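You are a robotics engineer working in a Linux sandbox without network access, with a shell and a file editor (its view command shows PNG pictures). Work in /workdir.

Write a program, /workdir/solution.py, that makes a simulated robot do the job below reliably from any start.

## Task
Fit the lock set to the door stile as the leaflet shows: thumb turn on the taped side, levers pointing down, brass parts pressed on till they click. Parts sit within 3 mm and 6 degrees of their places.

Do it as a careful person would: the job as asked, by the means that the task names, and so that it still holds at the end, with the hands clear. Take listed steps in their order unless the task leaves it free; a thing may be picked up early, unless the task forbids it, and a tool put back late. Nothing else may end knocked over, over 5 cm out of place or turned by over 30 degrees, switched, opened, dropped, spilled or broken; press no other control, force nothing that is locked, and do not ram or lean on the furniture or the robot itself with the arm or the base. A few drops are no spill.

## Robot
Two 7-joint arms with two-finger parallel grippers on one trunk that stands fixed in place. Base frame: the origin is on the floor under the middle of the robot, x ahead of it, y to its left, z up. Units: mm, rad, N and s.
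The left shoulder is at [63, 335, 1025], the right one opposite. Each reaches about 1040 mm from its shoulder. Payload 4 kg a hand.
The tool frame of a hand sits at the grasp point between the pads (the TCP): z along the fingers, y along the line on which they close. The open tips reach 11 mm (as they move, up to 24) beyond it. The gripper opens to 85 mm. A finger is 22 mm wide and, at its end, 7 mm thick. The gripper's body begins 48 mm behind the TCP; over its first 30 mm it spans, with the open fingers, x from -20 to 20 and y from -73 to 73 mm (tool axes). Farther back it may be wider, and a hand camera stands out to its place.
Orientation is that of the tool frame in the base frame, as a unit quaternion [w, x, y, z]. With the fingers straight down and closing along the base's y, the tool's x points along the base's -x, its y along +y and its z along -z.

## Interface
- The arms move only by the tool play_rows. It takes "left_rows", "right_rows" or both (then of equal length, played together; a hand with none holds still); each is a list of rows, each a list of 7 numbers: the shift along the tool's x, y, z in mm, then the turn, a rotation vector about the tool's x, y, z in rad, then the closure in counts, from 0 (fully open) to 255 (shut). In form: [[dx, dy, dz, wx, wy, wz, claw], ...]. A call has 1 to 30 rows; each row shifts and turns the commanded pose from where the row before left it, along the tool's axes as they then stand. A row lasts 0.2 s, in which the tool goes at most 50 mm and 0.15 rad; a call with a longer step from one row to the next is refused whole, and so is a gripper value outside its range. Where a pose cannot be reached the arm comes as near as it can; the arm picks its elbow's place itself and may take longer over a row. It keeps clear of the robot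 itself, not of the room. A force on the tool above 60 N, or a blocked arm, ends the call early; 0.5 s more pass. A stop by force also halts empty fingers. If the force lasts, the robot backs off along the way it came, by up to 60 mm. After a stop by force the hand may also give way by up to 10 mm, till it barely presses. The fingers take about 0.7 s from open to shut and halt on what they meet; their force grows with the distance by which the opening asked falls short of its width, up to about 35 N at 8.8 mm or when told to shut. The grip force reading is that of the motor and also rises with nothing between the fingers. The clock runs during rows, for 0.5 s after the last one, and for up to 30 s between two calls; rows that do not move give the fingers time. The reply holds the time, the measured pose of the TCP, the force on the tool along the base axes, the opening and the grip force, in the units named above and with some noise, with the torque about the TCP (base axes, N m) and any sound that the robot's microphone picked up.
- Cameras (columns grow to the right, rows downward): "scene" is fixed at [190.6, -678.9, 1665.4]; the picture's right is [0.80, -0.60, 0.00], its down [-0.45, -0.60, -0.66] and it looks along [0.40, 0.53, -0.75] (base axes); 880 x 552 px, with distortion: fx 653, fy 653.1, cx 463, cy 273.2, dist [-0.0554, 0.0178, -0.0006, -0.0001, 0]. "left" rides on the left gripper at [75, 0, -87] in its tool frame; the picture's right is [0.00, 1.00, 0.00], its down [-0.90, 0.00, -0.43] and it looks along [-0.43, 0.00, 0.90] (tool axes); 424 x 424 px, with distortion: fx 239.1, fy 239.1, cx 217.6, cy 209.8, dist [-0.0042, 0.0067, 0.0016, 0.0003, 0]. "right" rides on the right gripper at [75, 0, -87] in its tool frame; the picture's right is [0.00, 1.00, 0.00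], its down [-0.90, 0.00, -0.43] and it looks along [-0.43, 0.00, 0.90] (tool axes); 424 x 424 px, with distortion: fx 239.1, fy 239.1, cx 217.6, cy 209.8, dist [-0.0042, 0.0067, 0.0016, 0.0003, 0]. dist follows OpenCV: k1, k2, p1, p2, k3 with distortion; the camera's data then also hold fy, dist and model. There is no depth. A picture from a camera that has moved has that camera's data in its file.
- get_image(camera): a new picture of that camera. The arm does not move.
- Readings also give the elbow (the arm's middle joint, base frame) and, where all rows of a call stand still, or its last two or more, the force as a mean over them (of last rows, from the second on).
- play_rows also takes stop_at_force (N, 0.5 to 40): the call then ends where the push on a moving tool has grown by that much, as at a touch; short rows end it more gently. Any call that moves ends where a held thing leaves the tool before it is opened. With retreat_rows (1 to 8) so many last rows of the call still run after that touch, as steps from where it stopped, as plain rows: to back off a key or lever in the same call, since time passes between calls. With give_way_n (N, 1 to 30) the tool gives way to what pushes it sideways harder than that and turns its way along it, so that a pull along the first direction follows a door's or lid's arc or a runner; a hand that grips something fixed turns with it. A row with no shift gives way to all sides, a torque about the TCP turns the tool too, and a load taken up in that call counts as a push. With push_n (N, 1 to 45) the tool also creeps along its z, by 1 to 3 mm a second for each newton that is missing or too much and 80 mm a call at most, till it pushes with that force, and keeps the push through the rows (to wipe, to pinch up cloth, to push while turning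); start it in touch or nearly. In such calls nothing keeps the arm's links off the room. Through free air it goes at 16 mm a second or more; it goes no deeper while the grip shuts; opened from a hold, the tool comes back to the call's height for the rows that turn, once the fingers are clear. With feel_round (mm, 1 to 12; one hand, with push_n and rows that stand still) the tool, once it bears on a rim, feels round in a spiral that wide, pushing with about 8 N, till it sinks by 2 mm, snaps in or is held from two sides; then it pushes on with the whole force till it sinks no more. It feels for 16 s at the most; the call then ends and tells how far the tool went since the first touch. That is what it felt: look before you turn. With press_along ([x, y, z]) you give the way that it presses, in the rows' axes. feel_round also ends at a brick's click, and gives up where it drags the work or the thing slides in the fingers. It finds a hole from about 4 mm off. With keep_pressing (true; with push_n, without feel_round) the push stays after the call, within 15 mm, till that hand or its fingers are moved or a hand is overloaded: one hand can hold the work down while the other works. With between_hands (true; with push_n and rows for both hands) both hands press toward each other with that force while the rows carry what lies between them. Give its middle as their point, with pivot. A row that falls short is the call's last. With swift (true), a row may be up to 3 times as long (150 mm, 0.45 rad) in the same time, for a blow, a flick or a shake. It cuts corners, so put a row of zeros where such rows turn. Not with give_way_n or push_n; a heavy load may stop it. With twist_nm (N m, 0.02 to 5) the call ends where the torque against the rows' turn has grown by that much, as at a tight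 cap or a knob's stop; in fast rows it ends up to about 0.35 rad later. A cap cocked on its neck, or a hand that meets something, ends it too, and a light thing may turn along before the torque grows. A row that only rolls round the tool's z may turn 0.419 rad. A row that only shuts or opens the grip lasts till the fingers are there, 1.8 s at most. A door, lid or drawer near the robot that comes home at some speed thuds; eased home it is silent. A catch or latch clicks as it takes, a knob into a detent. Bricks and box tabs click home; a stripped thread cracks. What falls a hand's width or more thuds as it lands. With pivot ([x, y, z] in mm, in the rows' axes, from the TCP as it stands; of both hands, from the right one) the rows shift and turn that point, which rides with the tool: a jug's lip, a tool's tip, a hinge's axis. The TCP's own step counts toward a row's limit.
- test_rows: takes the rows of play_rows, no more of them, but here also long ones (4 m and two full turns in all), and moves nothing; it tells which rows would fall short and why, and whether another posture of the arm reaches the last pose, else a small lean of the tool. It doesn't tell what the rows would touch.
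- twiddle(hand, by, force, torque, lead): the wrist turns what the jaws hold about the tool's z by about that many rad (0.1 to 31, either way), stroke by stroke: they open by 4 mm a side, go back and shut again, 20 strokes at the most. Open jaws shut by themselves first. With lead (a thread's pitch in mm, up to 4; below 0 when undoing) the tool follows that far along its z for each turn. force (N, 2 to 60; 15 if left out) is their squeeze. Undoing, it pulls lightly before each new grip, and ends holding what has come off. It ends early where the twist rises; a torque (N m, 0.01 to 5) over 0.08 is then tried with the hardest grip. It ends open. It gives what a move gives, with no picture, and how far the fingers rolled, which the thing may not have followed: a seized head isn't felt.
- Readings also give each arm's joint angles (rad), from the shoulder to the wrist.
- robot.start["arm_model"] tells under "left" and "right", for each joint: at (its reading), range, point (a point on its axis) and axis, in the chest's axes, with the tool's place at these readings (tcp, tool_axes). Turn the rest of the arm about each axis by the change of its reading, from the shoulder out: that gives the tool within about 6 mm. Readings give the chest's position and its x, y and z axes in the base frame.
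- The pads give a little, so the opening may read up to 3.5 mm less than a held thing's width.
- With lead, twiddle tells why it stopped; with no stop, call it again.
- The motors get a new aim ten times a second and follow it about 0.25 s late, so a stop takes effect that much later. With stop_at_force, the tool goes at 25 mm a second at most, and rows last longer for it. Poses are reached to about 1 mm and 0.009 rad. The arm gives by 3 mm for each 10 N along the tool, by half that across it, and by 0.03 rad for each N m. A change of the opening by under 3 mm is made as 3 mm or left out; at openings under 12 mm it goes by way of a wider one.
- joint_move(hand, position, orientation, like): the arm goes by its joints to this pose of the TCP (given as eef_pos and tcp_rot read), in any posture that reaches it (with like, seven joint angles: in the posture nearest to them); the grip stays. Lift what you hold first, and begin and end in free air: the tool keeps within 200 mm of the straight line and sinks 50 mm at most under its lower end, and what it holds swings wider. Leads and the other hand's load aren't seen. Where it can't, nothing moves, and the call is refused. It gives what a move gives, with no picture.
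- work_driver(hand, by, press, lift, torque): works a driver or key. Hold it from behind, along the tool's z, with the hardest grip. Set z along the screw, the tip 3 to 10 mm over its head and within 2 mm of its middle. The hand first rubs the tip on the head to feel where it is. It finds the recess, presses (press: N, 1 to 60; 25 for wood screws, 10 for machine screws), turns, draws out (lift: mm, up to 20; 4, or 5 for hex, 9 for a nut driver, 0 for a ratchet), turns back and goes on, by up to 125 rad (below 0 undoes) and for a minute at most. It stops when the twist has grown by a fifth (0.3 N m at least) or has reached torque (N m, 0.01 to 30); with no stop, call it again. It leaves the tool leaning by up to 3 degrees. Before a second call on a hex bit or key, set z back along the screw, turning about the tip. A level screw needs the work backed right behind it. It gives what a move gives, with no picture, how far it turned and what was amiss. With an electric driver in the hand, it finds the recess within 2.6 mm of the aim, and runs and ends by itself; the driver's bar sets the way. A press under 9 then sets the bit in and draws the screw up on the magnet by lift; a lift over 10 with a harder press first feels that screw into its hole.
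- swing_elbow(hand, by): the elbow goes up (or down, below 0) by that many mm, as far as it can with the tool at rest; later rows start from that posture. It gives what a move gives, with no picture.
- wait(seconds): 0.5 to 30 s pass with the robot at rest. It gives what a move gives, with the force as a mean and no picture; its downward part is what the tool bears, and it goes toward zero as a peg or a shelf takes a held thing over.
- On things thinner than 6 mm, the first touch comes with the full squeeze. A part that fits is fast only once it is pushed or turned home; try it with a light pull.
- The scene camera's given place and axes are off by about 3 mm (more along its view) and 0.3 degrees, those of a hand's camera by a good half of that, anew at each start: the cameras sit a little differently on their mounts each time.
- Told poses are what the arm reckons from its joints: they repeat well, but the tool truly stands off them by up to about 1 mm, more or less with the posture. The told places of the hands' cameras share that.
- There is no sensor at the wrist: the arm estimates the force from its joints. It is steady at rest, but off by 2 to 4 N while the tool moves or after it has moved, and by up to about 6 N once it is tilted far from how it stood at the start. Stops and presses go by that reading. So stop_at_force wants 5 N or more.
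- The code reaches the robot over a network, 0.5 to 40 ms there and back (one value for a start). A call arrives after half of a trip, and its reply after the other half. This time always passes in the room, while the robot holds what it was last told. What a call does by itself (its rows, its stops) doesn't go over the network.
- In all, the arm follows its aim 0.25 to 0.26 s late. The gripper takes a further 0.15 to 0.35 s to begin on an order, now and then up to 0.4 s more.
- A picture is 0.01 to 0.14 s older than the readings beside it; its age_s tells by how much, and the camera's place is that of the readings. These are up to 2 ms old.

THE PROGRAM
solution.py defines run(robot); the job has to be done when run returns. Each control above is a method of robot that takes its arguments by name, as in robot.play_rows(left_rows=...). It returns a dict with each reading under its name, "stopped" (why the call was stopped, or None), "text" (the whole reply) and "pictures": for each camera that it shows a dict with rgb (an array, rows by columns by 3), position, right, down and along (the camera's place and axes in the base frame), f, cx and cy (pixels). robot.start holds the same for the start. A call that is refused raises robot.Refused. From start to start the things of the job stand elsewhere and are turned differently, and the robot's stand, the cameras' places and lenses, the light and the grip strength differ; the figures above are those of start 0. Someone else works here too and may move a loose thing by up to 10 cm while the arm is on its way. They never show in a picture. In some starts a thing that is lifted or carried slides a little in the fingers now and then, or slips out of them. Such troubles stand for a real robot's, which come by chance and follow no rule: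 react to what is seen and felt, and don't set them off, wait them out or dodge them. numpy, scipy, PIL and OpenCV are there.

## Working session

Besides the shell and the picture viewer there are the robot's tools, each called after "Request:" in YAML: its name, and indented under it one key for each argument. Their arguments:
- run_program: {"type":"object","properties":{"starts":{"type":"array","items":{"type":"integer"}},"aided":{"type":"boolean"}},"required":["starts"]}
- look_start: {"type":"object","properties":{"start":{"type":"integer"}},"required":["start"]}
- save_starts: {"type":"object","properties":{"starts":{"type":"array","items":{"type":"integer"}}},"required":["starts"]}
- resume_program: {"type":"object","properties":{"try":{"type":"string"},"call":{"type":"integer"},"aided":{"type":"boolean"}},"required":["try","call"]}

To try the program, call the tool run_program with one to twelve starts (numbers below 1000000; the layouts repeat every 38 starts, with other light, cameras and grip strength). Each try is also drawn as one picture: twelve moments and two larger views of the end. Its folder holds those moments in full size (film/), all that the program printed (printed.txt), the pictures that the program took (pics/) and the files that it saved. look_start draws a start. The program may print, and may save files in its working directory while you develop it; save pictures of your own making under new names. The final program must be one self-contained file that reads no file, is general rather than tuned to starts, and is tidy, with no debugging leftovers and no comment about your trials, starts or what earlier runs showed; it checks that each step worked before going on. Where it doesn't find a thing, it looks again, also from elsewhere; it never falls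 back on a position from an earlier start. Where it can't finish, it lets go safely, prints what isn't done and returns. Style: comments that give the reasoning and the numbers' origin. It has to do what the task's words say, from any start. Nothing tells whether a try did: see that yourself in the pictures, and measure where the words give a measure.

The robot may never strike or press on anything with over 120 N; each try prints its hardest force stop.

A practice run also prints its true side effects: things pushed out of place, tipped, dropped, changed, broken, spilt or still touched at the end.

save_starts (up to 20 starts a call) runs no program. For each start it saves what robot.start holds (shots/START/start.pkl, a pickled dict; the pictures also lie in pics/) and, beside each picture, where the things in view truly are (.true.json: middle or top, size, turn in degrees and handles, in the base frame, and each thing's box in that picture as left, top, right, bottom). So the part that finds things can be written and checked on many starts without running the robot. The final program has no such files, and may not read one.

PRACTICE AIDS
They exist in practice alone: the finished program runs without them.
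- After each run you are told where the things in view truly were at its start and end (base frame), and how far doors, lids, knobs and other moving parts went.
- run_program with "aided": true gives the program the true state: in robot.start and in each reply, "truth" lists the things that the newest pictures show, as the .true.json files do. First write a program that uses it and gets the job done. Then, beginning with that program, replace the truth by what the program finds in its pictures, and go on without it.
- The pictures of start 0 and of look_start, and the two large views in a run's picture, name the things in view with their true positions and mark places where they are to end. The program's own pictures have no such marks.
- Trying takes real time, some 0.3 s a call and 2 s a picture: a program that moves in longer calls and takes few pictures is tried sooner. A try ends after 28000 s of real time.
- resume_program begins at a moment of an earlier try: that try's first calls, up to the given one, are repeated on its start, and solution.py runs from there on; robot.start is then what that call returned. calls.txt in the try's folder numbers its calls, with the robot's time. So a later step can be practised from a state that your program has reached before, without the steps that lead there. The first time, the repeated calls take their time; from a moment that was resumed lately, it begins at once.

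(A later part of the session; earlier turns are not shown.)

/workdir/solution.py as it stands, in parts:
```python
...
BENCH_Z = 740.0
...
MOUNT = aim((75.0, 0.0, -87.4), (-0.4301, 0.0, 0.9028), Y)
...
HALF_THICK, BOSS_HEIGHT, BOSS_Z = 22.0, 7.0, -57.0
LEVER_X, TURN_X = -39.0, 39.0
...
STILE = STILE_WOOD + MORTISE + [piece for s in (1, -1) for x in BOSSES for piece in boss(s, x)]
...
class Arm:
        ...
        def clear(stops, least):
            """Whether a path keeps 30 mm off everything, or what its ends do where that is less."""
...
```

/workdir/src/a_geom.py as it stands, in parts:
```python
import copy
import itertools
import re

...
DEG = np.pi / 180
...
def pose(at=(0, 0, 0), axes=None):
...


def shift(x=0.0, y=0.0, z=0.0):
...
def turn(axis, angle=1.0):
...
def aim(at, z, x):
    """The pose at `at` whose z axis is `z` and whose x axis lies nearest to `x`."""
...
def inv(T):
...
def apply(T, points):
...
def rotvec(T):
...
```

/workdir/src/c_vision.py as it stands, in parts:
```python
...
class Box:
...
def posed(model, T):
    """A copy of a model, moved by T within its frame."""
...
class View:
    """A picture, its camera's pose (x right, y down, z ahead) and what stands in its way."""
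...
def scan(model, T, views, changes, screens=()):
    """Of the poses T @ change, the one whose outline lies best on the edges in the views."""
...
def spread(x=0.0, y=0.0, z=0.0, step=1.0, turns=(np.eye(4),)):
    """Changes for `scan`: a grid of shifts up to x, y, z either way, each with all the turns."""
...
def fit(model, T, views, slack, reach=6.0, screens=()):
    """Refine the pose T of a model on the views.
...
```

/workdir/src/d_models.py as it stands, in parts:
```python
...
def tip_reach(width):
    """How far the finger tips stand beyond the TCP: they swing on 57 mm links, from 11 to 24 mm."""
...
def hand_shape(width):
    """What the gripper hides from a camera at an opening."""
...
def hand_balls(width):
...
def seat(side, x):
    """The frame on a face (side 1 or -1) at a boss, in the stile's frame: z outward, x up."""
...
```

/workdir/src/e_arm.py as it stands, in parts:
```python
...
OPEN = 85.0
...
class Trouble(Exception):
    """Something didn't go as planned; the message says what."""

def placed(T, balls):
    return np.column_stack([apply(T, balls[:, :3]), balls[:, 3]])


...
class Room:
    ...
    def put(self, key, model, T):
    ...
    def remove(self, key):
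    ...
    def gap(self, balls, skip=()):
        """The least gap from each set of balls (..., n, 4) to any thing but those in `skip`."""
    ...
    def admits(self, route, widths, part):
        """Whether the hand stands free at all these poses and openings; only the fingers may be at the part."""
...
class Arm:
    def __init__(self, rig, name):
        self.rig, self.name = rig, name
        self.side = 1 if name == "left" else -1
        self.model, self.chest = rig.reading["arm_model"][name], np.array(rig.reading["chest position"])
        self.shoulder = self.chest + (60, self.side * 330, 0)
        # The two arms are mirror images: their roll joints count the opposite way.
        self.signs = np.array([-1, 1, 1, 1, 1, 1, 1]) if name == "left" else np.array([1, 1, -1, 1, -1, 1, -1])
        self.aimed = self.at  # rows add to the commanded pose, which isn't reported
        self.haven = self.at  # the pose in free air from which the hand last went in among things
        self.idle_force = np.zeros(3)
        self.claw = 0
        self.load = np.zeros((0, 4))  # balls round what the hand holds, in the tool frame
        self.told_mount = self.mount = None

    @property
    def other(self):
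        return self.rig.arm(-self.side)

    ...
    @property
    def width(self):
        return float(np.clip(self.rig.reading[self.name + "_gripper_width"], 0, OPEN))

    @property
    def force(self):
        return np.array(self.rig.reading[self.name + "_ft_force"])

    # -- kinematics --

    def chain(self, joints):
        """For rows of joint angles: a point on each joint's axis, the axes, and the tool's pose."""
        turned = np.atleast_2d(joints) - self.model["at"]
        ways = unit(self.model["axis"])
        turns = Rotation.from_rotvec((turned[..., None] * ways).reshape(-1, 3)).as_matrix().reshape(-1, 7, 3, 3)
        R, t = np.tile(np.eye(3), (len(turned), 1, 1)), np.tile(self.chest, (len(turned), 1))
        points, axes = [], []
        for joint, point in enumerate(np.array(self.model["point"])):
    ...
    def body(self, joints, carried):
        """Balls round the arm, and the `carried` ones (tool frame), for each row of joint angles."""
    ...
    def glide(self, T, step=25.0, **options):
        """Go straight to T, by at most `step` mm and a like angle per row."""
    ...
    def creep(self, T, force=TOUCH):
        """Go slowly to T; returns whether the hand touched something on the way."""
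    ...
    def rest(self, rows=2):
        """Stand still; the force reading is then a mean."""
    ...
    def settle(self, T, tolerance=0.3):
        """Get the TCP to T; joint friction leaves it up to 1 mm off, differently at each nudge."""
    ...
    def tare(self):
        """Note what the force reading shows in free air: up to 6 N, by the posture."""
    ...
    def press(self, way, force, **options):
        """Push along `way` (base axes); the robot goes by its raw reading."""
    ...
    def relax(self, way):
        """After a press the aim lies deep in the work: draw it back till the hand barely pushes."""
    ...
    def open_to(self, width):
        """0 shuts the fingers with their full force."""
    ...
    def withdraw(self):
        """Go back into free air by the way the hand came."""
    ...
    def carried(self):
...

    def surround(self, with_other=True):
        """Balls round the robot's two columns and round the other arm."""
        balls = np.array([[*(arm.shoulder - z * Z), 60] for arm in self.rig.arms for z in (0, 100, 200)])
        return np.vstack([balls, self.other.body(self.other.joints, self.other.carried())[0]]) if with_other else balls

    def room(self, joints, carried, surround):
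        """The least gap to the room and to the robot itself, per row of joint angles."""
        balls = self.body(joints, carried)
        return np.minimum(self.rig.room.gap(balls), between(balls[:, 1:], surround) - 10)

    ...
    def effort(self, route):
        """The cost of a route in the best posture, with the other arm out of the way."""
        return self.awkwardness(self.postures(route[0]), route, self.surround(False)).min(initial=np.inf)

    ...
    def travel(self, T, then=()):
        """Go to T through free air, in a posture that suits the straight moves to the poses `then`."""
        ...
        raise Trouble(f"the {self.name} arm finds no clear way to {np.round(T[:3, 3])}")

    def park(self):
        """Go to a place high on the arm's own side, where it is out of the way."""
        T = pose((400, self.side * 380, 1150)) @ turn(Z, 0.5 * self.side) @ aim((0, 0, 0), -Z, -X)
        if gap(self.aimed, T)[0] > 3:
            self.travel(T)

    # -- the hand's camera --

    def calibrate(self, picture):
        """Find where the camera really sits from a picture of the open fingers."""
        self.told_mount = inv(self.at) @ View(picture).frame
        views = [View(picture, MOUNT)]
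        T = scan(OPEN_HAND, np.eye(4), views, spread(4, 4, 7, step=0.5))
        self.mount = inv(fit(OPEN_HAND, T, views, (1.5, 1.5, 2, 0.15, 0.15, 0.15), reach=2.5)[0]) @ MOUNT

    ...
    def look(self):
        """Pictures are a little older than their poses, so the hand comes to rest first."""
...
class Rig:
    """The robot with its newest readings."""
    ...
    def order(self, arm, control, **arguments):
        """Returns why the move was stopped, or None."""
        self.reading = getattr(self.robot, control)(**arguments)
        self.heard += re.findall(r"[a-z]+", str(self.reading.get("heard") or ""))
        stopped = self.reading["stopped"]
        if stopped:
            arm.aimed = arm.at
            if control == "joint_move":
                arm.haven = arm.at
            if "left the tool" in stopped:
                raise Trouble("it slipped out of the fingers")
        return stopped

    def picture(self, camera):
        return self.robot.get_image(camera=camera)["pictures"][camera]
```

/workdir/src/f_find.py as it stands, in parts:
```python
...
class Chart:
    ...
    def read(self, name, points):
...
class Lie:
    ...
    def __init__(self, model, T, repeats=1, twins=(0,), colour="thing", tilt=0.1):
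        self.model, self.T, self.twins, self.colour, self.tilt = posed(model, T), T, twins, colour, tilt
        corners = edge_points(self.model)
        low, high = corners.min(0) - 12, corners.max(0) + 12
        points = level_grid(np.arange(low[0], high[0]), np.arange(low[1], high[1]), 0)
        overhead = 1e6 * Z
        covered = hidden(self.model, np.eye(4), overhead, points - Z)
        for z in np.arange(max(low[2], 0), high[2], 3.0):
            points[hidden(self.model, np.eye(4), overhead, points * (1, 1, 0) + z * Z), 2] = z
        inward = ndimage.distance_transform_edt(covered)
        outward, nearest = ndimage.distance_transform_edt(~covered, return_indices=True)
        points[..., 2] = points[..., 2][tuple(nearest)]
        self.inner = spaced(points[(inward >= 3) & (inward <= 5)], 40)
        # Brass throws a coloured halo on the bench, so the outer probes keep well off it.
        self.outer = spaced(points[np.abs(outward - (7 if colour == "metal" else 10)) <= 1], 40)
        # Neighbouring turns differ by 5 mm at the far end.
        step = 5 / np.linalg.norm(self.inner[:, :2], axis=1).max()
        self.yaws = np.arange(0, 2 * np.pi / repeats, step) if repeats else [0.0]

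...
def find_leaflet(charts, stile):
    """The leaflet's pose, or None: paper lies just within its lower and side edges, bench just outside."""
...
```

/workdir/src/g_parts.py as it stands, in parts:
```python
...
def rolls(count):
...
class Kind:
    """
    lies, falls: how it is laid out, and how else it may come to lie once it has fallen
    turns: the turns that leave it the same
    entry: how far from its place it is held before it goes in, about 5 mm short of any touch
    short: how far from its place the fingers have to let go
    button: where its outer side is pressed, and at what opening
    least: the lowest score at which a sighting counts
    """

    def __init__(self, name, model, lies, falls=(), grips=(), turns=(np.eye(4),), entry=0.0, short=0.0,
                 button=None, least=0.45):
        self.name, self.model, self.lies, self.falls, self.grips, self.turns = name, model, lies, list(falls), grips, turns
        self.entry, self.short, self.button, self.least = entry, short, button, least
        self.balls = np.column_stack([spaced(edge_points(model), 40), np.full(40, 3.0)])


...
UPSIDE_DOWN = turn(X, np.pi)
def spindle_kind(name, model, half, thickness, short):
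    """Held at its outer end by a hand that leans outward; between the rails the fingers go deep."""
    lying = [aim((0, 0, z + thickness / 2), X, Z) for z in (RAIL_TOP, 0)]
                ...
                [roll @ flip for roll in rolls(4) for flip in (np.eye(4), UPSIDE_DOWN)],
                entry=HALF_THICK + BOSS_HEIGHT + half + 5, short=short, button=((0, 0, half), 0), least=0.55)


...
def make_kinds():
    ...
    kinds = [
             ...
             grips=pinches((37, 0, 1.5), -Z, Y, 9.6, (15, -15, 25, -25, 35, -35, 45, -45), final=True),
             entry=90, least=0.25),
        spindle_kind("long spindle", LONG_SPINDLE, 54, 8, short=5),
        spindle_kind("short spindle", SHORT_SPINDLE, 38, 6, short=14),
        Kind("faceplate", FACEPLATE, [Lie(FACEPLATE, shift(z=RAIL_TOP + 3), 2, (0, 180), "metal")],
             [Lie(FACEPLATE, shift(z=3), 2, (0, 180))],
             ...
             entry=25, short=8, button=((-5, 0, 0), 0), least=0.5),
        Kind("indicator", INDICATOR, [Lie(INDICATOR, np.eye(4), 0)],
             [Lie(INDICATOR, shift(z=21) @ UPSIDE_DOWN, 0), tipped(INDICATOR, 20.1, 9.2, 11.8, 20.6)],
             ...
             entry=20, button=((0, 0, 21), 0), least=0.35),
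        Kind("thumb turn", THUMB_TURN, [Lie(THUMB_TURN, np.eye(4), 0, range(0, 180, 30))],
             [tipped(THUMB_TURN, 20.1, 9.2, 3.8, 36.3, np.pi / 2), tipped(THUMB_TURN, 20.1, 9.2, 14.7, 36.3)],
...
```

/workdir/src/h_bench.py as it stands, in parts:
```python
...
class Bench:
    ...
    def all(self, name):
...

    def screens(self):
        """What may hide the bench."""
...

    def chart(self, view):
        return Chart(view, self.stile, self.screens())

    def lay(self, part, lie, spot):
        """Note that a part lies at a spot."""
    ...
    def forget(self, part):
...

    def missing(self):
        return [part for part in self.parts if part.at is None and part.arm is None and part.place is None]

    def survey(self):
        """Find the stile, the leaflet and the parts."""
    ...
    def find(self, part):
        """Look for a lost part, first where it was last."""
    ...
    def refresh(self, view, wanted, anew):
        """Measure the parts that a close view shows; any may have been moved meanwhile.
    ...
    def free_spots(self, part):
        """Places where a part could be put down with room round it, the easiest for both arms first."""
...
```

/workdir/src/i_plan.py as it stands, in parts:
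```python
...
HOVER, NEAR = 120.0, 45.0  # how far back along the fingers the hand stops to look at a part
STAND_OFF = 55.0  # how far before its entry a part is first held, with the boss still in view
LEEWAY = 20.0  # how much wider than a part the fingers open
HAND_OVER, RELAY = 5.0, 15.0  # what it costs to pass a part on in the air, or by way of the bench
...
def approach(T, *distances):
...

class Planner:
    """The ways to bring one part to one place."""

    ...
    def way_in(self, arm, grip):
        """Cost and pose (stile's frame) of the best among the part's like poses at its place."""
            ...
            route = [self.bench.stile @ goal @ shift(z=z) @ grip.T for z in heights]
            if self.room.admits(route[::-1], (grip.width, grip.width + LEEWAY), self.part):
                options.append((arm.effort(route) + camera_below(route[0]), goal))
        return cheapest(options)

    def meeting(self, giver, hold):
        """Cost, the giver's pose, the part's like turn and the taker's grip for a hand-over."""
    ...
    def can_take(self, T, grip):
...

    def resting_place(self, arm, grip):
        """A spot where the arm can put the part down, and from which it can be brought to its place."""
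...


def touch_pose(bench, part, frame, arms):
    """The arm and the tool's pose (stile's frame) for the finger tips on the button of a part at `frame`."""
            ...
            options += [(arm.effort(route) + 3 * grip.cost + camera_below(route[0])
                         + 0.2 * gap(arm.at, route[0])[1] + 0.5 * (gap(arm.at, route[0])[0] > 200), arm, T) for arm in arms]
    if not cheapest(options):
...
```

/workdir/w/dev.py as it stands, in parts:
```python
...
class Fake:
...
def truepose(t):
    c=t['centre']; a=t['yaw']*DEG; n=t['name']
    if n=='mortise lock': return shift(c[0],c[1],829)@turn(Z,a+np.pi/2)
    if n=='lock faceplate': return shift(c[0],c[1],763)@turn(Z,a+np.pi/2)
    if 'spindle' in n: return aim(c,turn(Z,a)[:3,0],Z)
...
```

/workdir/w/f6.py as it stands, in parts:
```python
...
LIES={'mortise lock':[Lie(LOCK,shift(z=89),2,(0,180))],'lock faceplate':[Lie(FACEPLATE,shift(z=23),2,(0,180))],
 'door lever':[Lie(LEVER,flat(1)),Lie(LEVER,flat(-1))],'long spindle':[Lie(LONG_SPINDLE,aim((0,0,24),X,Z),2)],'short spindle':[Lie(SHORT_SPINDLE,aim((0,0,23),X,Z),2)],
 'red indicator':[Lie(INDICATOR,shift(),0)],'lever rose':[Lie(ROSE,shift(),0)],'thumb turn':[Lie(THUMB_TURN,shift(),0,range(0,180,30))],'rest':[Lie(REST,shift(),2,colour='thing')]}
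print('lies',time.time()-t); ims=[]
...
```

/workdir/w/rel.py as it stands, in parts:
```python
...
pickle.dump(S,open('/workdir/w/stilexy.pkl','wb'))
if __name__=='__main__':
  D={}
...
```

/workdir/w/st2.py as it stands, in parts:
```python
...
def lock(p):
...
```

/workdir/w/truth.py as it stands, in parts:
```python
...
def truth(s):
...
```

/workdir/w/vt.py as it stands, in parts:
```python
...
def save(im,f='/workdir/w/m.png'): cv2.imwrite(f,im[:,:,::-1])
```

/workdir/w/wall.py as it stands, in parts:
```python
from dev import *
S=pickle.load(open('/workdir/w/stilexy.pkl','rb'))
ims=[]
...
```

```bash
cd /workdir && python3 - <<'EOF'
p='src/i_plan.py'; s=open(p).read()
old=s[s.index('    def resting_place'):s.index('def touch_pose')]
new='''    def resting_places(self, arm, grip):
        """Lies, spots and tool poses in which the arm could put the part down, the easiest first."""
        for place, lie in itertools.product(self.bench.free_spots(self.part), self.kind.lies + self.kind.falls):
            hold = min((lie.T @ like @ grip.T for like in self.kind.turns), key=lambda T: T[2, 2])
            spots = [pose(place) @ roll for roll in rolls(12) if lie.bare and self.can_take(pose(place) @ roll @ hold, grip)]
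            costs = [arm.effort(approach(spot @ hold, HOVER, NEAR, 0)) for spot in spots]
            yield from [(lie, spots[i], spots[i] @ hold) for i in np.argsort(costs)[:3] if np.isfinite(costs[i])]

    def relay(self, arm, grip):
        """A resting place from which the part can be brought to its place."""
        for lie, spot, T in itertools.islice(self.resting_places(arm, grip), 15):
            after = self.pick(spot @ lie.T)
            if after and after[0] < RELAY:
                return lie, spot, T
        raise Trouble("there is no place to pass it on")


'''
s=s.replace(old,new); open(p,'w').write(s)
p='src/f_find.py'; s=open(p).read()
s=s.replace('''        low, high = corners.min(0) - 12, corners.max(0) + 12
''','''        self.bare = corners[:, 2].min() < 2  # it lies on the bench itself
        low, high = corners.min(0) - 12, corners.max(0) + 12
''')
open(p,'w').write(s)
EOF
cat > src/j_job.py <<'EOF'
# ---------------------------------------------------------------------------
# The job.
# ---------------------------------------------------------------------------

LEFT, RIGHT = 1, -1  # the faces of the stile; the tape is on the right one


class Step:
    """A part's place in the stile's frame.  `over` is the spindle that it could push away."""

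    def __init__(self, title, kind, place, over=None):
        self.title, self.kind, self.place, self.over = title, kind, place, over
        self.side = int(np.sign(round(place[1, 3])))


# In the leaflet's order.  The lock's forend lies under the 3 mm faceplate, a lever on its 10 mm rose.
STEPS = [Step("lock", "lock", shift(z=-3)),
         Step("long spindle", "long spindle", seat(RIGHT, LEVER_X) @ shift(z=-HALF_THICK)),
         Step("short spindle", "short spindle", seat(RIGHT, TURN_X) @ shift(z=-HALF_THICK)),
         Step("faceplate", "faceplate", np.eye(4)),
         Step("indicator", "indicator", seat(LEFT, TURN_X), "short spindle"),
         Step("thumb turn", "thumb turn", seat(RIGHT, TURN_X)),
         Step("right rose", "rose", seat(RIGHT, LEVER_X), "long spindle"),
         Step("left rose", "rose", seat(LEFT, LEVER_X), "long spindle"),
         Step("right lever", "lever", seat(RIGHT, LEVER_X) @ shift(z=10), "long spindle"),
         Step("left lever", "lever", seat(LEFT, LEVER_X) @ shift(z=10))]


class Job:
    def __init__(self, robot):
        self.rig = Rig(robot)
        self.bench = Bench(self.rig)
        self.parts = {}  # by step

    # -- holding --

    def grasp(self, part, arm, grip, at):
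        """Shut the fingers on a part that is `at` a pose."""
        arm.open_to(0)
        arm.rest()
        if not arm.holds(grip.width):
            raise Trouble(f"the fingers shut to {arm.width:.0f} mm, not to {grip.width:.0f}")
        # The pads centre the part and square it up; only its place along them is as it was seen.
        off = inv(arm.at) @ at @ grip.T
        part.arm, part.grip = arm, grip
        self.note_hold(part, shift(off[0, 3], 0, off[2, 3]) @ turn(Y, rotvec(off)[1]) @ inv(grip.T))

    def note_hold(self, part, held):
        part.held, part.arm.load = held, placed(held, part.kind.balls)

    def let_go(self, arm, width):
        arm.open_to(width + LEEWAY)
        arm.load = np.zeros((0, 4))
        arm.withdraw()

    def regard(self, part):
        """Look at a held part, which may have slid between the pads; returns the view."""
        arm = part.arm
        view = arm.look()
        if not arm.holds(part.grip.width):
            raise Trouble("it slipped out of the fingers")
        pads = shift(z=tip_reach(part.grip.width) - 8)
        model, tool = posed(part.kind.model, inv(pads) @ part.held), view.screens[0][1]
        slack = (1, 0.1, 1, 0.4, 2, 0.4)
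        T, share = fit(model, tool @ pads, [view], slack, reach=4)
        slid = scan(model, tool @ pads, [view], spread(10, 0, 10, 1.0, [turn(Y, a * DEG) for a in range(-15, 16, 3)]))
        slid, slid_share = fit(model, slid, [view], slack, reach=3)
        if slid_share > share + 0.08:
            T = slid
        self.note_hold(part, inv(tool) @ T @ inv(pads) @ part.held)
        view.screens.append((part.kind.model, tool @ part.held))
        return view

    def stile_in(self, views):
        """The stile as this arm sees it from here: that cancels the arm's own error of about 1 mm."""
        return fit(STILE, self.bench.stile, views, (2, 2, 2, 0.1, 0.1, 0.5), reach=5, screens=self.bench.fitted())[0]

    # -- from the bench to a hand --

    def pick(self, part, planner):
        """Take a part up, unless a closer look shows that it no longer lies as planned for."""
        plan = planner.pick(part.at)
        if plan is None:
            raise Trouble("no hand can get at it")
        _, arm, grip, T = plan
        arm.other.park()
        arm.withdraw()
        arm.open_to(OPEN)
        arm.travel(T @ shift(z=-HOVER), approach(T, NEAR, 0))
        for distance in (NEAR, 0):
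            self.bench.refresh(arm.look(), part, anew=distance > 0)
            if part.at is None:
                return
            planned = T
            T = min((part.at @ like @ grip.T for like in part.kind.turns), key=lambda pose_: gap(pose_, planned)[1])
            length, angle = gap(T, planned)
            if length > 25 or angle > 0.4 or not planner.can_take(T, grip):
                return
            arm.open_to(grip.width + LEEWAY)
            arm.glide(T @ shift(z=-NEAR))
        part.failures.append((arm, grip))
        if arm.creep(T, 8) and arm.creep(T, 8) and gap(arm.at, T)[0] > 2.5:
            raise Trouble("the fingers met something")
        arm.settle(T, 0.5)
        self.grasp(part, arm, grip, T @ inv(grip.T))
        part.failures.pop()
        self.bench.forget(part)
        # Straight up first: the lock stands 32 mm deep in its holder.
        arm.glide(shift(z=45) @ T, step=10)
        arm.withdraw()
        self.regard(part)

    def hand_over(self, part, meeting):
        _, tool, like, grip = meeting
        giver, taker, width = part.arm, part.arm.other, part.grip.width
        taker.park()
        giver.travel(tool, approach(tool, 70))
        T = giver.at @ part.held @ like @ grip.T
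        taker.open_to(OPEN)
        taker.travel(T @ shift(z=-80), [T])
        self.regard(part)
        # The taker goes by what its own camera sees, as the two arms disagree by up to 2 mm.
        at = fit(part.kind.model, giver.at @ part.held, [taker.look()], (2, 2, 2, 1.5, 1.5, 1.5), reach=6,
                 screens=[(hand_shape(width), giver.at)])[0] @ like
        taker.open_to(grip.width + LEEWAY)
        taker.glide(at @ grip.T @ shift(z=-50))
        if taker.creep(at @ grip.T, 8) and taker.creep(at @ grip.T, 8):
            raise Trouble("the taking hand met something")
        taker.settle(at @ grip.T, 0.5)
        self.grasp(part, taker, grip, at)
        giver.haven, taker.haven = tool @ shift(z=-70), taker.aimed
        self.let_go(giver, width)
        giver.park()

    def set_down(self, part, planner):
        arm, grip = part.arm, part.grip
        lie, spot, T = planner.relay(arm, grip)
        arm.other.park()
        arm.travel(T @ shift(z=-HOVER), approach(T, NEAR, 0))
        self.regard(part)
        T = T @ inv(grip.T) @ inv(part.held)
        arm.glide(shift(z=15) @ T)
        arm.creep(shift(z=-1) @ T)
        part.arm = None
        self.bench.lay(part, lie, spot)
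        self.let_go(arm, grip.width)

    # -- from the hand to its place --

    def reach_for(self, part, frame, arms):
        """Bring an open hand before the button of a part at `frame` (stile's frame).

        Returns the arm, its view and the tool's pose at the touch in the stile's frame.
        """
        arm, T = touch_pose(self.bench, part, frame, arms)
        before = self.bench.stile @ pose(80 * frame[:3, 2]) @ T
        arm.withdraw()
        arm.open_to(OPEN)
        arm.travel(before, [self.bench.stile @ T])
        return arm, arm.look(), T

    def touch(self, part, frame, arm, view, T, beyond):
        """Shut the fingers as the button needs, and creep up to it and `beyond`."""
        T, way = self.stile_in([view]) @ T, -(self.bench.stile @ frame)[:3, 2]
        arm.open_to(part.kind.button[1])
        arm.settle(pose(-(part.kind.short + 8) * way) @ T, 0.5)
        arm.tare()
        if not arm.creep(pose(beyond * way) @ T, 10) and beyond <= 0:
            arm.settle(pose(beyond * way) @ T)
        return way

    def back_up(self, spindle, arm):
        """Hold finger tips at a spindle's end, since a light touch slides it through the lock."""
        frame = spindle.place if spindle.place[1, 2] * arm.side > 0 else spindle.place @ UPSIDE_DOWN
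        self.touch(spindle, frame, *self.reach_for(spindle, frame, [arm]), beyond=-0.3)

    def press_home(self, arm, way, forces):
        """Push harder and harder till it clicks; the parts do so at 15 to 30 N."""
        for force in forces:
            if "snap" not in self.rig.heard:
                arm.press(way, force)
        arm.relax(way)

    def insert(self, part, step, goal):
        arm, kind, stile, views = part.arm, part.kind, self.bench.stile, []

        def tool(height):
            return stile @ goal @ shift(z=height) @ inv(part.held)

        def height():
            return (inv(stile @ goal) @ arm.at @ part.held)[2, 3]

        arm.other.park()
        arm.travel(tool(kind.entry + STAND_OFF), [tool(kind.entry), tool(kind.short)])
        if step.over:
            self.back_up(self.bench.all(step.over)[0], arm.other)
        for stop in (kind.entry + STAND_OFF, kind.entry):
            arm.glide(tool(stop))
            views.append(self.regard(part))
            stile = self.stile_in(views)
        arm.settle(tool(kind.entry))
        arm.tare()
        self.rig.heard.clear()
        way, reached = -(stile @ goal)[:3, 2], np.inf
        for _ in range(6):
            arm.creep(arm.aimed @ part.held @ shift(z=(kind.short or -3) - height()) @ inv(part.held))
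            if height() < kind.short + 3:
                break
            # A stop with no headway since the last one is a rim, and not the wandering force reading.
            if height() > reached - 1:
                arm.press(way, 8, feel_round=3)
            reached = height()
        else:
            raise Trouble("it doesn't go in")
        if kind.short:
            arm.glide(arm.aimed @ part.held @ shift(z=kind.short - height()) @ inv(part.held))
        else:
            self.press_home(arm, way, (18, 26, 34) if kind.clicks else (8,))
        self.bench.fix(part, goal)
        self.let_go(arm, part.grip.width)

    def sits(self, part, view):
        """How far out of its place a part is seen to stand, or None if it isn't there."""
        place = self.stile_in([view]) @ part.place
        screens = [(STILE, place @ inv(part.place))] + self.bench.fitted(but=part)
        T = scan(part.kind.model, place, [view], spread(0, 0, part.kind.short + 5, 0.5), screens)
        T, share = fit(part.kind.model, T, [view], (0.7, 0.7, 2, 0.5, 0.5, 1), reach=3, screens=screens)
        return (inv(place) @ T)[2, 3] if share > 0.25 else None

    def secure(self, part, arm):
        """See that a part is at its place, and push it the rest of the way with the finger tips."""
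        kind = part.kind
        if kind.button and "snap" not in self.rig.heard:
            arm, view, T = self.reach_for(part, part.place, [arm] if part.place[2, 2] < 0.5 else self.rig.arms)
            if self.sits(part, view) is None:
                raise Lost()
            way = self.touch(part, part.place, arm, view, T, beyond=3 if kind.clicks else 0)
            if kind.clicks:
                self.press_home(arm, way, (20, 28, 36, 44))
            arm.withdraw()
            if kind.clicks and "snap" not in self.rig.heard:
                raise Trouble("it doesn't click")
        arm.open_to(OPEN)
        if self.sits(part, arm.look()) is None:
            raise Lost()
        part.done = True

    # -- steps --

    def choose(self, step):
        """Of two like parts, a rose is best taken on its own side, a lever on the other."""
        spare = [part for part in self.bench.all(step.kind) if part not in self.parts.values()]
        side = -step.side if step.kind == "lever" else step.side
        return max(spare, key=lambda part: -np.inf if part.at is None else side * part.at[1, 3])

    def advance(self, part, step, planner):
        """Do the next thing that the part needs."""
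        if part.place is not None:
            self.secure(part, self.worker)
        elif part.arm is None and part.at is None:
            self.bench.find(part)
        elif part.arm is None:
            self.pick(part, planner)
        elif (part.arm, part.grip) in planner.finals:
            self.worker = part.arm
            self.insert(part, step, planner.way_in(part.arm, part.grip)[1])
        elif planner.meeting(part.arm, part.grip):
            self.hand_over(part, planner.meeting(part.arm, part.grip))
        else:
            self.set_down(part, planner)

    def recover(self, part, step):
        """After trouble: note whether the part is still held, and get the hands into free air."""
        if part.arm is not None:
            arm = part.arm
            arm.rest()
            if not arm.holds(part.grip.width):
                at = inv(self.bench.stile) @ arm.at @ part.held
                part.arm, part.last, part.fallen = None, arm.at[:3, 3], True
                if gap(at, step.place)[0] < part.kind.entry:
                    self.bench.fix(part, min((step.place @ like for like in part.kind.turns), key=lambda T: gap(T, at)[1]))
        for arm in self.rig.arms:
            if arm is part.arm:
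                arm.withdraw()
            else:
                self.let_go(arm, arm.width if arm.claw == 255 else arm.width - LEEWAY)

    def do(self, step):
        part = self.parts.setdefault(step, self.choose(step))
        planner, troubles = Planner(self.bench, part, step.place), []
        for _ in range(24):
            try:
                self.advance(part, step, planner)
            except Lost:
                self.bench.unfix(part)
            except Trouble as trouble:
                troubles.append(trouble)
                print(f"{step.title}: {trouble}")
                self.recover(part, step)
            if part.done:
                return
            if len(troubles) > 6:
                break
        raise Trouble("it couldn't be fitted")


def run(robot):
    job = Job(robot)
    try:
        job.bench.survey()
        for step in STEPS:
            job.do(step)
    except Trouble as trouble:
        print(f"Stopped: {trouble}")
    for arm in job.rig.arms:
        arm.park()
    undone = [step.title for step in STEPS if step not in job.parts or not job.parts[step].done]
    print("Not done: " + ", ".join(undone) if undone else "The lock set is fitted.")
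EOF
python3 - <<'EOF'
p='/workdir/src/e_arm.py'; s=open(p).read()
s=s.replace('''def placed(T, balls):''','''class Lost(Exception):
    """A part isn't seen at its place."""


def placed(T, balls):''')
s=s.replace('''    # -- kinematics --
''','''    def holds(self, width):
        """The pads give a little, so the opening may read up to 3.5 mm less than a held thing's width."""
        return width - 3.8 < self.width < width + 3.5

    # -- kinematics --
''')
open(p,'w').write(s)
p='/workdir/src/h_bench.py'; s=open(p).read()
old=s[s.index('    def screens'):s.index('    def chart')]
new='''    def fitted(self, but=None):
        return [(part.kind.model, self.stile @ part.place) for part in self.parts if part.place is not None and part is not but]

    def screens(self):
        """What may hide the bench."""
        return [(STILE + BRACKETS, self.stile)] + self.fitted() + ([] if self.leaflet is None else [(LEAFLET, self.leaflet)])

'''
s=s.replace(old,new)
s=s.replace('''    def missing(self):''','''    def fix(self, part, place):
        """Note that a part is at its place (stile's frame)."""
        part.arm, part.place, part.last = None, place, apply(self.stile, place[:3, 3])
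        self.room.put(part, part.kind.model, self.stile @ place)

    def unfix(self, part):
        part.place, part.fallen, part.done = None, True, False
        self.room.remove(part)

    def missing(self):''')
open(p,'w').write(s)
p='/workdir/src/g_parts.py'; s=open(p).read()
s=s.replace("button=None, least=0.45):","button=None, clicks=True, least=0.45):")
s=s.replace("self.entry, self.short, self.button, self.least = entry, short, button, least","self.entry, self.short, self.button, self.clicks, self.least = entry, short, button, clicks, least")
s=s.replace("button=((0, 0, half), 0), least=0.55","button=((0, 0, half), 0), clicks=False, least=0.55")
s=s.replace("entry=90, least=0.25","entry=90, clicks=False, least=0.25")
s=s.replace("    least: the lowest","    clicks: whether it snaps on\n    least: the lowest")
open(p,'w').write(s)
EOF
cat > w/p1.py <<'EOF'
# offline planning test on true layouts
from dev import *
import time
STXY=pickle.load(open('/workdir/w/stilexy.pkl','rb'))
def layout(st):
    job=Job(Fake(st)); b=job.bench; tr=truth(st); xy=STXY[st]
    b.stile=shift(xy[0],xy[1],920); b.room.put("fixed",STILE+BRACKETS+WALLS,b.stile)
    b.room.put("bench",[Box((-2000,2000),(-2000,2000),(0,BENCH_Z))],np.eye(4))
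    for a in b.rig.arms: a.told_mount=a.mount=MOUNT
    sv=View(b.rig.reading['pictures']['scene']); b.leaflet=find_leaflet([b.chart(sv)]*2,b.stile)
    if b.leaflet is not None: b.room.put('leaflet',LEAFLET,b.leaflet)
    names={'mortise lock':'lock','lock faceplate':'faceplate','lever rose':'rose','red indicator':'indicator','door lever':'lever'}
    for t in tr:
        n=names.get(t['name'],t['name']); ps=[p for p in b.all(n) if p.at is None]
        if not ps: continue
        p=ps[0]; c=t['centre']; a=t['yaw']*DEG; spot=shift(c[0],c[1],740)@turn(Z,a+(np.pi/2 if n in('lock','faceplate') else np.pi if n=='lever' else 0))
        b.lay(p,p.kind.lies[0],spot)
    ls=b.all('long spindle')[0]
    if ls.at is not None: b.lay(b.all('rest')[0],b.all('rest')[0].kind.lies[0],ls.spot@turn(Z,np.pi/2))
    return job
if __name__=='__main__':
  for st in map(int,sys.argv[1:]):
    job=layout(st); b=job.bench; out=[]; t0=time.time()
    for step in STEPS:
        part=job.parts.setdefault(step,job.choose(step)); pl=Planner(b,part,step.place); s=step.title.replace('right ','R').replace('left ','L')[:4]+':'
        if not pl.finals: out.append(s+'NOFINAL'); b.forget(part); b.fix(part,step.place); continue
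        if part.at is None: s+='?'; arm,grip=min(pl.finals,key=pl.finals.get)
        else:
            p=pl.pick(part.at)
            if p is None: s+='NOPICK'; arm,grip=min(pl.finals,key=pl.finals.get)
            else:
                c,arm,grip,T=p; s+='%s%.1f'%(arm.name[0],c)
                if c>=RELAY:
                    b.forget(part)
                    try: lie,spot,T=pl.relay(arm,grip); p=pl.pick(spot@lie.T); c,arm,grip,T=p; s+='>%s%.1f'%(arm.name[0],c)
                    except Trouble: s+='NORELAY'; arm,grip=min(pl.finals,key=pl.finals.get)
                if (arm,grip) not in pl.finals: grip=pl.meeting(arm,grip)[3]; arm=arm.other
        goal=pl.way_in(arm,grip)[1]; b.forget(part)
        try:
            if step.over:
                sp=b.all(step.over)[0]; touch_pose(b,sp,sp.place if sp.place[1,2]*arm.other.side>0 else sp.place@UPSIDE_DOWN,[arm.other])
            b.fix(part,goal)
            if part.kind.button: touch_pose(b,part,goal,b.rig.arms)
        except Trouble as e: s+='!'+str(e); b.fix(part,goal)
        out.append(s)
    print(st,b.stile[:2,3],'' if b.leaflet is not None else 'noleaf',' '.join(out),'t%.0f'%(time.time()-t0),flush=True)
EOF
cd w && time python3 p1.py 0 1 3
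```

```text
0 [ 670. -100.]  lock:r0.8 long:r0.9 shor:r0.9 face:r0.6 indi:l0.8 thum:r0.8 Rros:r0.8 Lros:r15.0>l0.8 Rlev:l5.6 Llev:r5.4 t12
1 [670.  50.]  lock:l0.8 long:r1.6 shor:r0.9 face:r0.8 indi:l0.8 thum:r0.8 Rros:r0.8 Lros:l0.8 Rlev:l5.5 Llev:r5.4 t8
3 [ 520. -300.]  lock:r0.6 long:r0.9 shor:r0.9 face:r0.3 indi:l0.8 thum:r0.8 Rros:r0.8 Lros:r0.8 Rlev:l5.4 Llev:r5.8 t8
real	0m34.008s
user	0m33.940s
sys	0m0.452s
```

```bash
cd /workdir && python3 - <<'EOF'
p='src/i_plan.py'; s=open(p).read()
s=s.replace('''            if self.room.admits(route[::-1], (grip.width, grip.width + LEEWAY), self.part):
''','''            if works_on(arm, goal) and self.room.admits(route[::-1], (grip.width, grip.width + LEEWAY), self.part):
''')
s=s.replace('''class Planner:''','''def works_on(arm, frame):
    """Each arm keeps to its own face of the stile; the top is open to both."""
    return arm.side * frame[1, 2] > -0.5


class Planner:''')
s=s.replace('''def touch_pose(bench, part, frame, arms):''','''def touch_pose(bench, part, frame):''')
s=s.replace('''arm, T) for arm in arms]''','''arm, T)
                        for arm in bench.rig.arms if works_on(arm, frame)]''')
open(p,'w').write(s)

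p='src/e_arm.py'; s=open(p).read()
s=s.replace('''        self.told_mount = self.mount = None

''','''        self.told_mount = self.mount = None
        # High on the arm's own side, where it is out of the way.
        self.parking = pose((380, self.side * 390, 1150)) @ turn(Z, 0.5 * self.side) @ aim((0, 0, 0), -Z, -X)

''',1)
old=s[s.index('    def surround('):s.index('    def room(')]
new='''    def surround(self, parked=False):
        """Balls round the robot's two columns and round the other arm, as it is or as it will be parked."""
        columns = np.array([[*(arm.shoulder - z * Z), 60] for arm in self.rig.arms for z in (0, 100, 200)])
        return np.vstack([columns, self.other.parked if parked else self.other.body(self.other.joints, self.other.carried())[0]])

    @functools.cached_property
    def parked(self):
        postures = self.postures(self.parking)
        return self.body(postures[np.abs(postures[:, 2]).argmin()], hand_balls(OPEN))[0]

'''
s=s.replace(old,new)
s=s.replace("self.surround(False)","self.surround(parked=True)")
old=s[s.index('    def park(self):'):s.index("    # -- the hand's camera --")]
new='''    def park(self):
        if gap(self.aimed, self.parking)[0] > 3:
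            self.travel(self.parking)

'''
s=s.replace(old,new)
open(p,'w').write(s)
p='src/a_geom.py'; s=open(p).read()
s=s.replace("import copy\n","import copy\nimport functools\n"); open(p,'w').write(s)

p='src/j_job.py'; s=open(p).read()
s=s.replace("def reach_for(self, part, frame, arms):","def reach_for(self, part, frame):")
s=s.replace("touch_pose(self.bench, part, frame, arms)","touch_pose(self.bench, part, frame)")
s=s.replace("*self.reach_for(spindle, frame, [arm])","*self.reach_for(spindle, frame)")
s=s.replace("frame = spindle.place if spindle.place[1, 2] * arm.side > 0 else","frame = spindle.place if works_on(arm, spindle.place) else")
s=s.replace("self.reach_for(part, part.place, [arm] if part.place[2, 2] < 0.5 else self.rig.arms)","self.reach_for(part, part.place)")
s=s.replace('''        _, arm, grip, T = plan
        arm.other.park()''','''        _, arm, grip, T = plan
        part.failures.append((arm, grip))
        arm.other.park()''')
s=s.replace('''        part.failures.append((arm, grip))
        if arm.creep(T, 8)''','''        if arm.creep(T, 8)''')
open(p,'w').write(s)
p='w/p1.py'; s=open(p).read()
s=s.replace(",[arm.other])",")").replace(",b.rig.arms)",")"); open(p,'w').write(s)
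EOF
cd w && (python3 p1.py $(seq 0 18) > p1a.txt 2>&1 & python3 p1.py $(seq 19 37) > p1b.txt 2>&1; wait); cat p1a.txt p1b.txt
```

```text
0 [ 670. -100.]  lock:l1.0 long:r0.9 shor:r0.9 face:r0.6 indi:l0.8 thum:r0.8 Rros:r0.8 Lros:r15.0>l0.8 Rlev:l5.6 Llev:r5.4 t11
1 [670.  50.]  lock:l0.8 long:r1.6 shor:r0.9 face:r0.8 indi:l0.8 thum:r0.8 Rros:r0.8 Lros:l0.8 Rlev:l5.5 Llev:r5.4 t7
2 [620. -50.]  lock:l0.8 long:r0.9 shor:r0.9 face:r0.6 indi:l0.8 thum:r0.4 Rros:r0.8 Lros:l0.4 Rlev:l5.4 Llev:r5.4 t9
3 [ 520. -300.]  lock:r0.6 long:r0.9 shor:r0.9 face:r0.3 indi:l0.8 thum:r0.8 Rros:r0.8 Lros:r15.2>l0.8 Rlev:l5.4 Llev:r5.8 t11
4 [620. -50.]  lock:l0.8 long:r0.9 shor:r1.1 face:r0.6 indi:l0.6 thum:r0.8 Rros:r0.8 Lros:l0.8 Rlev:l5.4 Llev:r5.6 t7
5 [620.   0.]  lock:l0.6 long:r1.3 shor:r0.9 face:r0.6 indi:l0.8 thum:NOPICK Rros:r0.8 Lros:l0.8 Rlev:l5.5 Llev:r5.4 t7
6 [ 670. -100.]  lock:l1.0 long:r0.9 shor:r0.9 face:r0.6 indi:l0.8 thum:r0.8 Rros:l15.4>r0.8 Lros:l1.8 Rlev:l5.6 Llev:NOPICK t8
7 [620.   0.]  lock:l0.6 long:r0.9 shor:r0.9 face:r0.6 indi:l0.8 thum:r0.8 Rros:r0.8 Lros:l0.8 Rlev:l5.5 Llev:r5.4 t7
8 [670.  50.]  lock:l0.8 long:r1.9 shor:r0.9 face:r0.8 indi:l0.8 thum:r0.8 Rros:r0.8 Lros:l0.8 Rlev:l5.5 Llev:r5.8 t9
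9 [ 520. -100.]  lock:l0.6 long:l0.9 shor:l0.9 face:r0.3 indi:l0.8 thum:r0.8 Rros:r0.8 Lros:l0.8 Rlev:l5.4 Llev:r16.0>r5.8 t9
10 [570.   0.]  lock:l0.6 long:l0.9 shor:l0.9 face:r0.5 indi:l0.8 thum:r0.8 Rros:r1.1 Lros:l0.8 Rlev:l5.5 Llev:r5.4 t8
11 [570.  50.]  lock:l0.6 long:l0.9 shor:l0.9 face:r0.6 indi:l0.8 thum:r0.8 Rros:r0.8 Lros:l0.8 Rlev:l5.6 Llev:r6.0 t8
12 [620.   0.]  lock:l0.6 long:r0.9 shor:r0.9 face:r0.6 indi:l0.8 thum:r0.8 Rros:r0.8 Lros:l0.8 Rlev:l5.5 Llev:r16.4>r5.4 t9
13 [ 670. -100.]  lock:l1.0 long:r0.9 shor:r0.9 face:r0.6 indi:l0.8 thum:r0.8 Rros:r0.8 Lros:l0.8 Rlev:l5.4 Llev:r5.4 t8
14 [570. -50.]  lock:l0.6 long:r0.9 shor:r0.9 face:r0.3 indi:l0.8 thum:r0.8 Rros:r0.8 Lros:l0.8 Rlev:l5.8 Llev:r16.0>r5.4 t9
15 [570. 100.]  lock:l0.6 long:l0.9 shor:l0.9 face:r0.6 indi:l0.8 thum:r0.8 Rros:r0.8 Lros:l0.8 Rlev:l5.8 Llev:r5.6 t9
16 [570.  50.]  lock:l0.6 long:r0.9 shor:l0.9 face:r0.6 indi:l0.8 thum:r0.8 Rros:r0.8 Lros:l0.8 Rlev:l5.6 Llev:r5.4 t8
17 [ 520. -100.]  lock:l0.6 long:l1.2 shor:r2.6 face:r0.3 indi:l0.8 thum:r0.8 Rros:r0.8 Lros:l0.8 Rlev:l5.4 Llev:r5.9 t9
18 [ 570. -100.]  lock:l0.8 long:r0.9 shor:r0.9 face:r0.3 indi:l0.8 thum:r0.8 Rros:r0.8 Lros:l0.7 Rlev:l5.4 Llev:r5.4 t7
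19 [520.  50.]  lock:l0.6 long:l0.9 shor:l0.9 face:r0.3 indi:l1.2 thum:r0.8 Rros:l15.6>r0.8 Lros:l0.8 Rlev:l5.8 Llev:r5.8 t9
20 [570. -50.]  lock:l0.6 long:l0.9 shor:l0.9 face:r0.3 indi:l0.8 thum:r0.8 Rros:r0.8 Lros:l0.8 Rlev:l5.4 Llev:r5.4 t6
21 [570. -50.]  lock:l0.6 long:r1.0 shor:r0.9 face:r0.3 indi:l1.2 thum:r0.8 Rros:r0.8 Lros:l0.8 Rlev:l5.4 Llev:r5.4 t7
22 [670. -50.]  lock:l1.0 long:r0.9 shor:l0.9 face:r0.6 indi:l0.8 thum:r0.8 Rros:r0.8 Lros:r15.4>l0.8 Rlev:l5.4 Llev:r5.4 t9
23 [ 570. -100.]  lock:l0.8 long:r0.9 shor:r0.9 face:r0.3 indi:l0.8 thum:r0.8 Rros:r0.8 Lros:l0.8 Rlev:l5.4 Llev:r5.4 t7
24 [620. -50.]  lock:l0.8 long:r0.9 shor:r0.9 face:r0.6 indi:l0.8 thum:r0.8 Rros:r0.8 Lros:l0.4 Rlev:l5.4 Llev:r5.4 t7
25 [520. -50.]  lock:l0.6 long:l0.9 shor:l1.2 face:r0.3 indi:l0.8 thum:r0.8 Rros:r0.8 Lros:l0.8 Rlev:l5.8 Llev:r5.6 t7
26 [620. -50.]  lock:l0.8 long:r0.9 shor:r0.9 face:r0.6 indi:l0.8 thum:r0.8 Rros:r0.8 Lros:l0.8 Rlev:l5.4 Llev:r5.4 t7
27 [570.   0.]  lock:l0.6 long:r0.9 shor:r0.9 face:r0.5 indi:l0.8 thum:r0.8 Rros:r0.8 Lros:l0.8 Rlev:l5.5 Llev:r5.4 t10
28 [ 620. -100.]  lock:l1.0 long:r0.9 shor:r0.9 face:r0.5 indi:l1.1 thum:r0.4 Rros:r0.8 Lros:l0.8 Rlev:l5.4 Llev:r5.4 t8
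29 [570.  50.]  lock:l0.6 long:l0.9 shor:l0.9 face:r0.6 indi:l0.8 thum:r0.8 Rros:r0.8 Lros:l0.8 Rlev:l5.6 Llev:r5.4 t8
30 [570. -50.]  lock:l0.6 long:l0.9 shor:l0.9 face:r0.3 indi:l0.8 thum:NOPICK Rros:r0.8 Lros:l0.8 Rlev:l5.4 Llev:r16.0>r5.4 t9
31 [570. 100.]  lock:l0.6 long:l0.9 shor:l0.9 face:r0.6 indi:l0.8 thum:r0.8 Rros:r0.8 Lros:l0.8 Rlev:l5.8 Llev:r5.4 t8
32 [620.  50.]  lock:l0.6 long:r1.0 shor:r0.9 face:r0.6 indi:l0.8 thum:r0.8 Rros:l15.2>r0.8 Lros:l0.8 Rlev:l5.5 Llev:r16.0>r5.4 t10
33 [ 620. -100.]  lock:l1.0 long:r0.9 shor:r0.9 face:r0.5 indi:l0.8 thum:r0.9 Rros:r0.8 Lros:l0.8 Rlev:l5.4 Llev:r5.4 t7
34 [570.   0.]  lock:l0.6 long:r0.9 shor:r0.9 face:r0.5 indi:l0.8 thum:r0.8 Rros:r0.8 Lros:l0.8 Rlev:l5.5 Llev:r6.2 t8
35 [ 620. -100.]  lock:l1.1 long:r1.9 shor:r0.9 face:r0.6 indi:l0.4 thum:r1.2 Rros:r0.8 Lros:l1.1 Rlev:l5.4 Llev:r5.4 t7
36 [620. 100.]  lock:l0.6 long:l0.9 shor:l0.9 face:l6.8 indi:l0.8 thum:r0.8 Rros:r0.8 Lros:l1.1 Rlev:l5.5 Llev:r5.4 t7
37 [ 620. -100.]  lock:l1.0 long:r1.9 shor:r0.9 face:r0.5 indi:l0.8 thum:r0.8 Rros:r0.8 Lros:l3.1 Rlev:l5.4 Llev:r5.4 t8
```

```bash
cd /workdir/w && python3 - <<'EOF'
from dev import *
from PIL import Image
ims=[np.array(Image.open(f'/workdir/shots/{s}/pics/000_scene.png').convert('RGB')) for s in (5,6,30,9)]
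Image.fromarray(np.vstack([np.hstack(ims[:2]),np.hstack(ims[2:])])).save('m.png')
for s in (5,6,30,9,36):
    print(s,[(t['name'][-6:],t['centre'][:2],t['yaw']) for t in truth(s)])
EOF
```

```text
5 [('e lock', [694.0, 383.0], -57.0), ('pindle', [647.0, -396.0], -109.0), ('pindle', [590.0, -376.0], -109.0), ('eplate', [703.0, -415.0], -19.0), ('r rose', [441.0, 56.0], -131.0), ('r rose', [595.0, 84.0], 12.0), ('icator', [473.0, 189.0], -153.0), ('b turn', [806.0, -55.0], -34.0), (' lever', [664.0, 214.0], -147.0), (' lever', [630.0, -229.0], 148.0)]
6 [('e lock', [690.0, 222.0], -87.0), ('pindle', [598.0, -458.0], -75.0), ('pindle', [540.0, -474.0], -75.0), ('eplate', [655.0, -442.0], 15.0), ('r rose', [899.0, 77.0], 148.0), ('r rose', [798.0, -1.0], -40.0), ('icator', [480.0, -60.0], -85.0), ('b turn', [553.0, -199.0], -45.0), (' lever', [602.0, 121.0], 154.0), (' lever', [681.0, -195.0], -167.0)]
30 [('e lock', [589.0, 365.0], -128.0), ('pindle', [429.0, -418.0], -100.0), ('pindle', [370.0, -408.0], -100.0), ('eplate', [488.0, -429.0], -10.0), ('r rose', [601.0, 187.0], -150.0), ('r rose', [382.0, -120.0], 123.0), ('icator', [451.0, 118.0], -28.0), ('b turn', [538.0, -102.0], -10.0), (' lever', [612.0, 77.0], -172.0), (' lever', [572.0, -177.0], 173.0), ('holder', [589.0, 365.0], -128.0)]
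9 [('e lock', [600.0, 284.0], -91.0), ('pindle', [472.0, -418.0], -90.0), ('pindle', [412.0, -418.0], -90.0), ('eplate', [532.0, -419.0], 0.0), ('r rose', [655.0, 16.0], 68.0), ('r rose', [330.0, -435.0], 133.0), ('icator', [548.0, 122.0], -114.0), ('b turn', [559.0, -186.0], -123.0), (' lever', [389.0, 120.0], -151.0), (' lever', [385.0, -185.0], 147.0)]
36 [('e lock', [592.0, 442.0], -79.0), ('pindle', [665.0, -258.0], -58.0), ('pindle', [614.0, -290.0], -58.0), ('eplate', [716.0, -227.0], 32.0), ('r rose', [433.0, 103.0], -156.0), ('r rose', [598.0, 179.0], -42.0), ('icator', [818.0, 299.0], -62.0), ('b turn', [437.0, -28.0], 167.0), (' lever', [467.0, 304.0], -165.0), (' lever', [546.0, -57.0], -149.0)]
```

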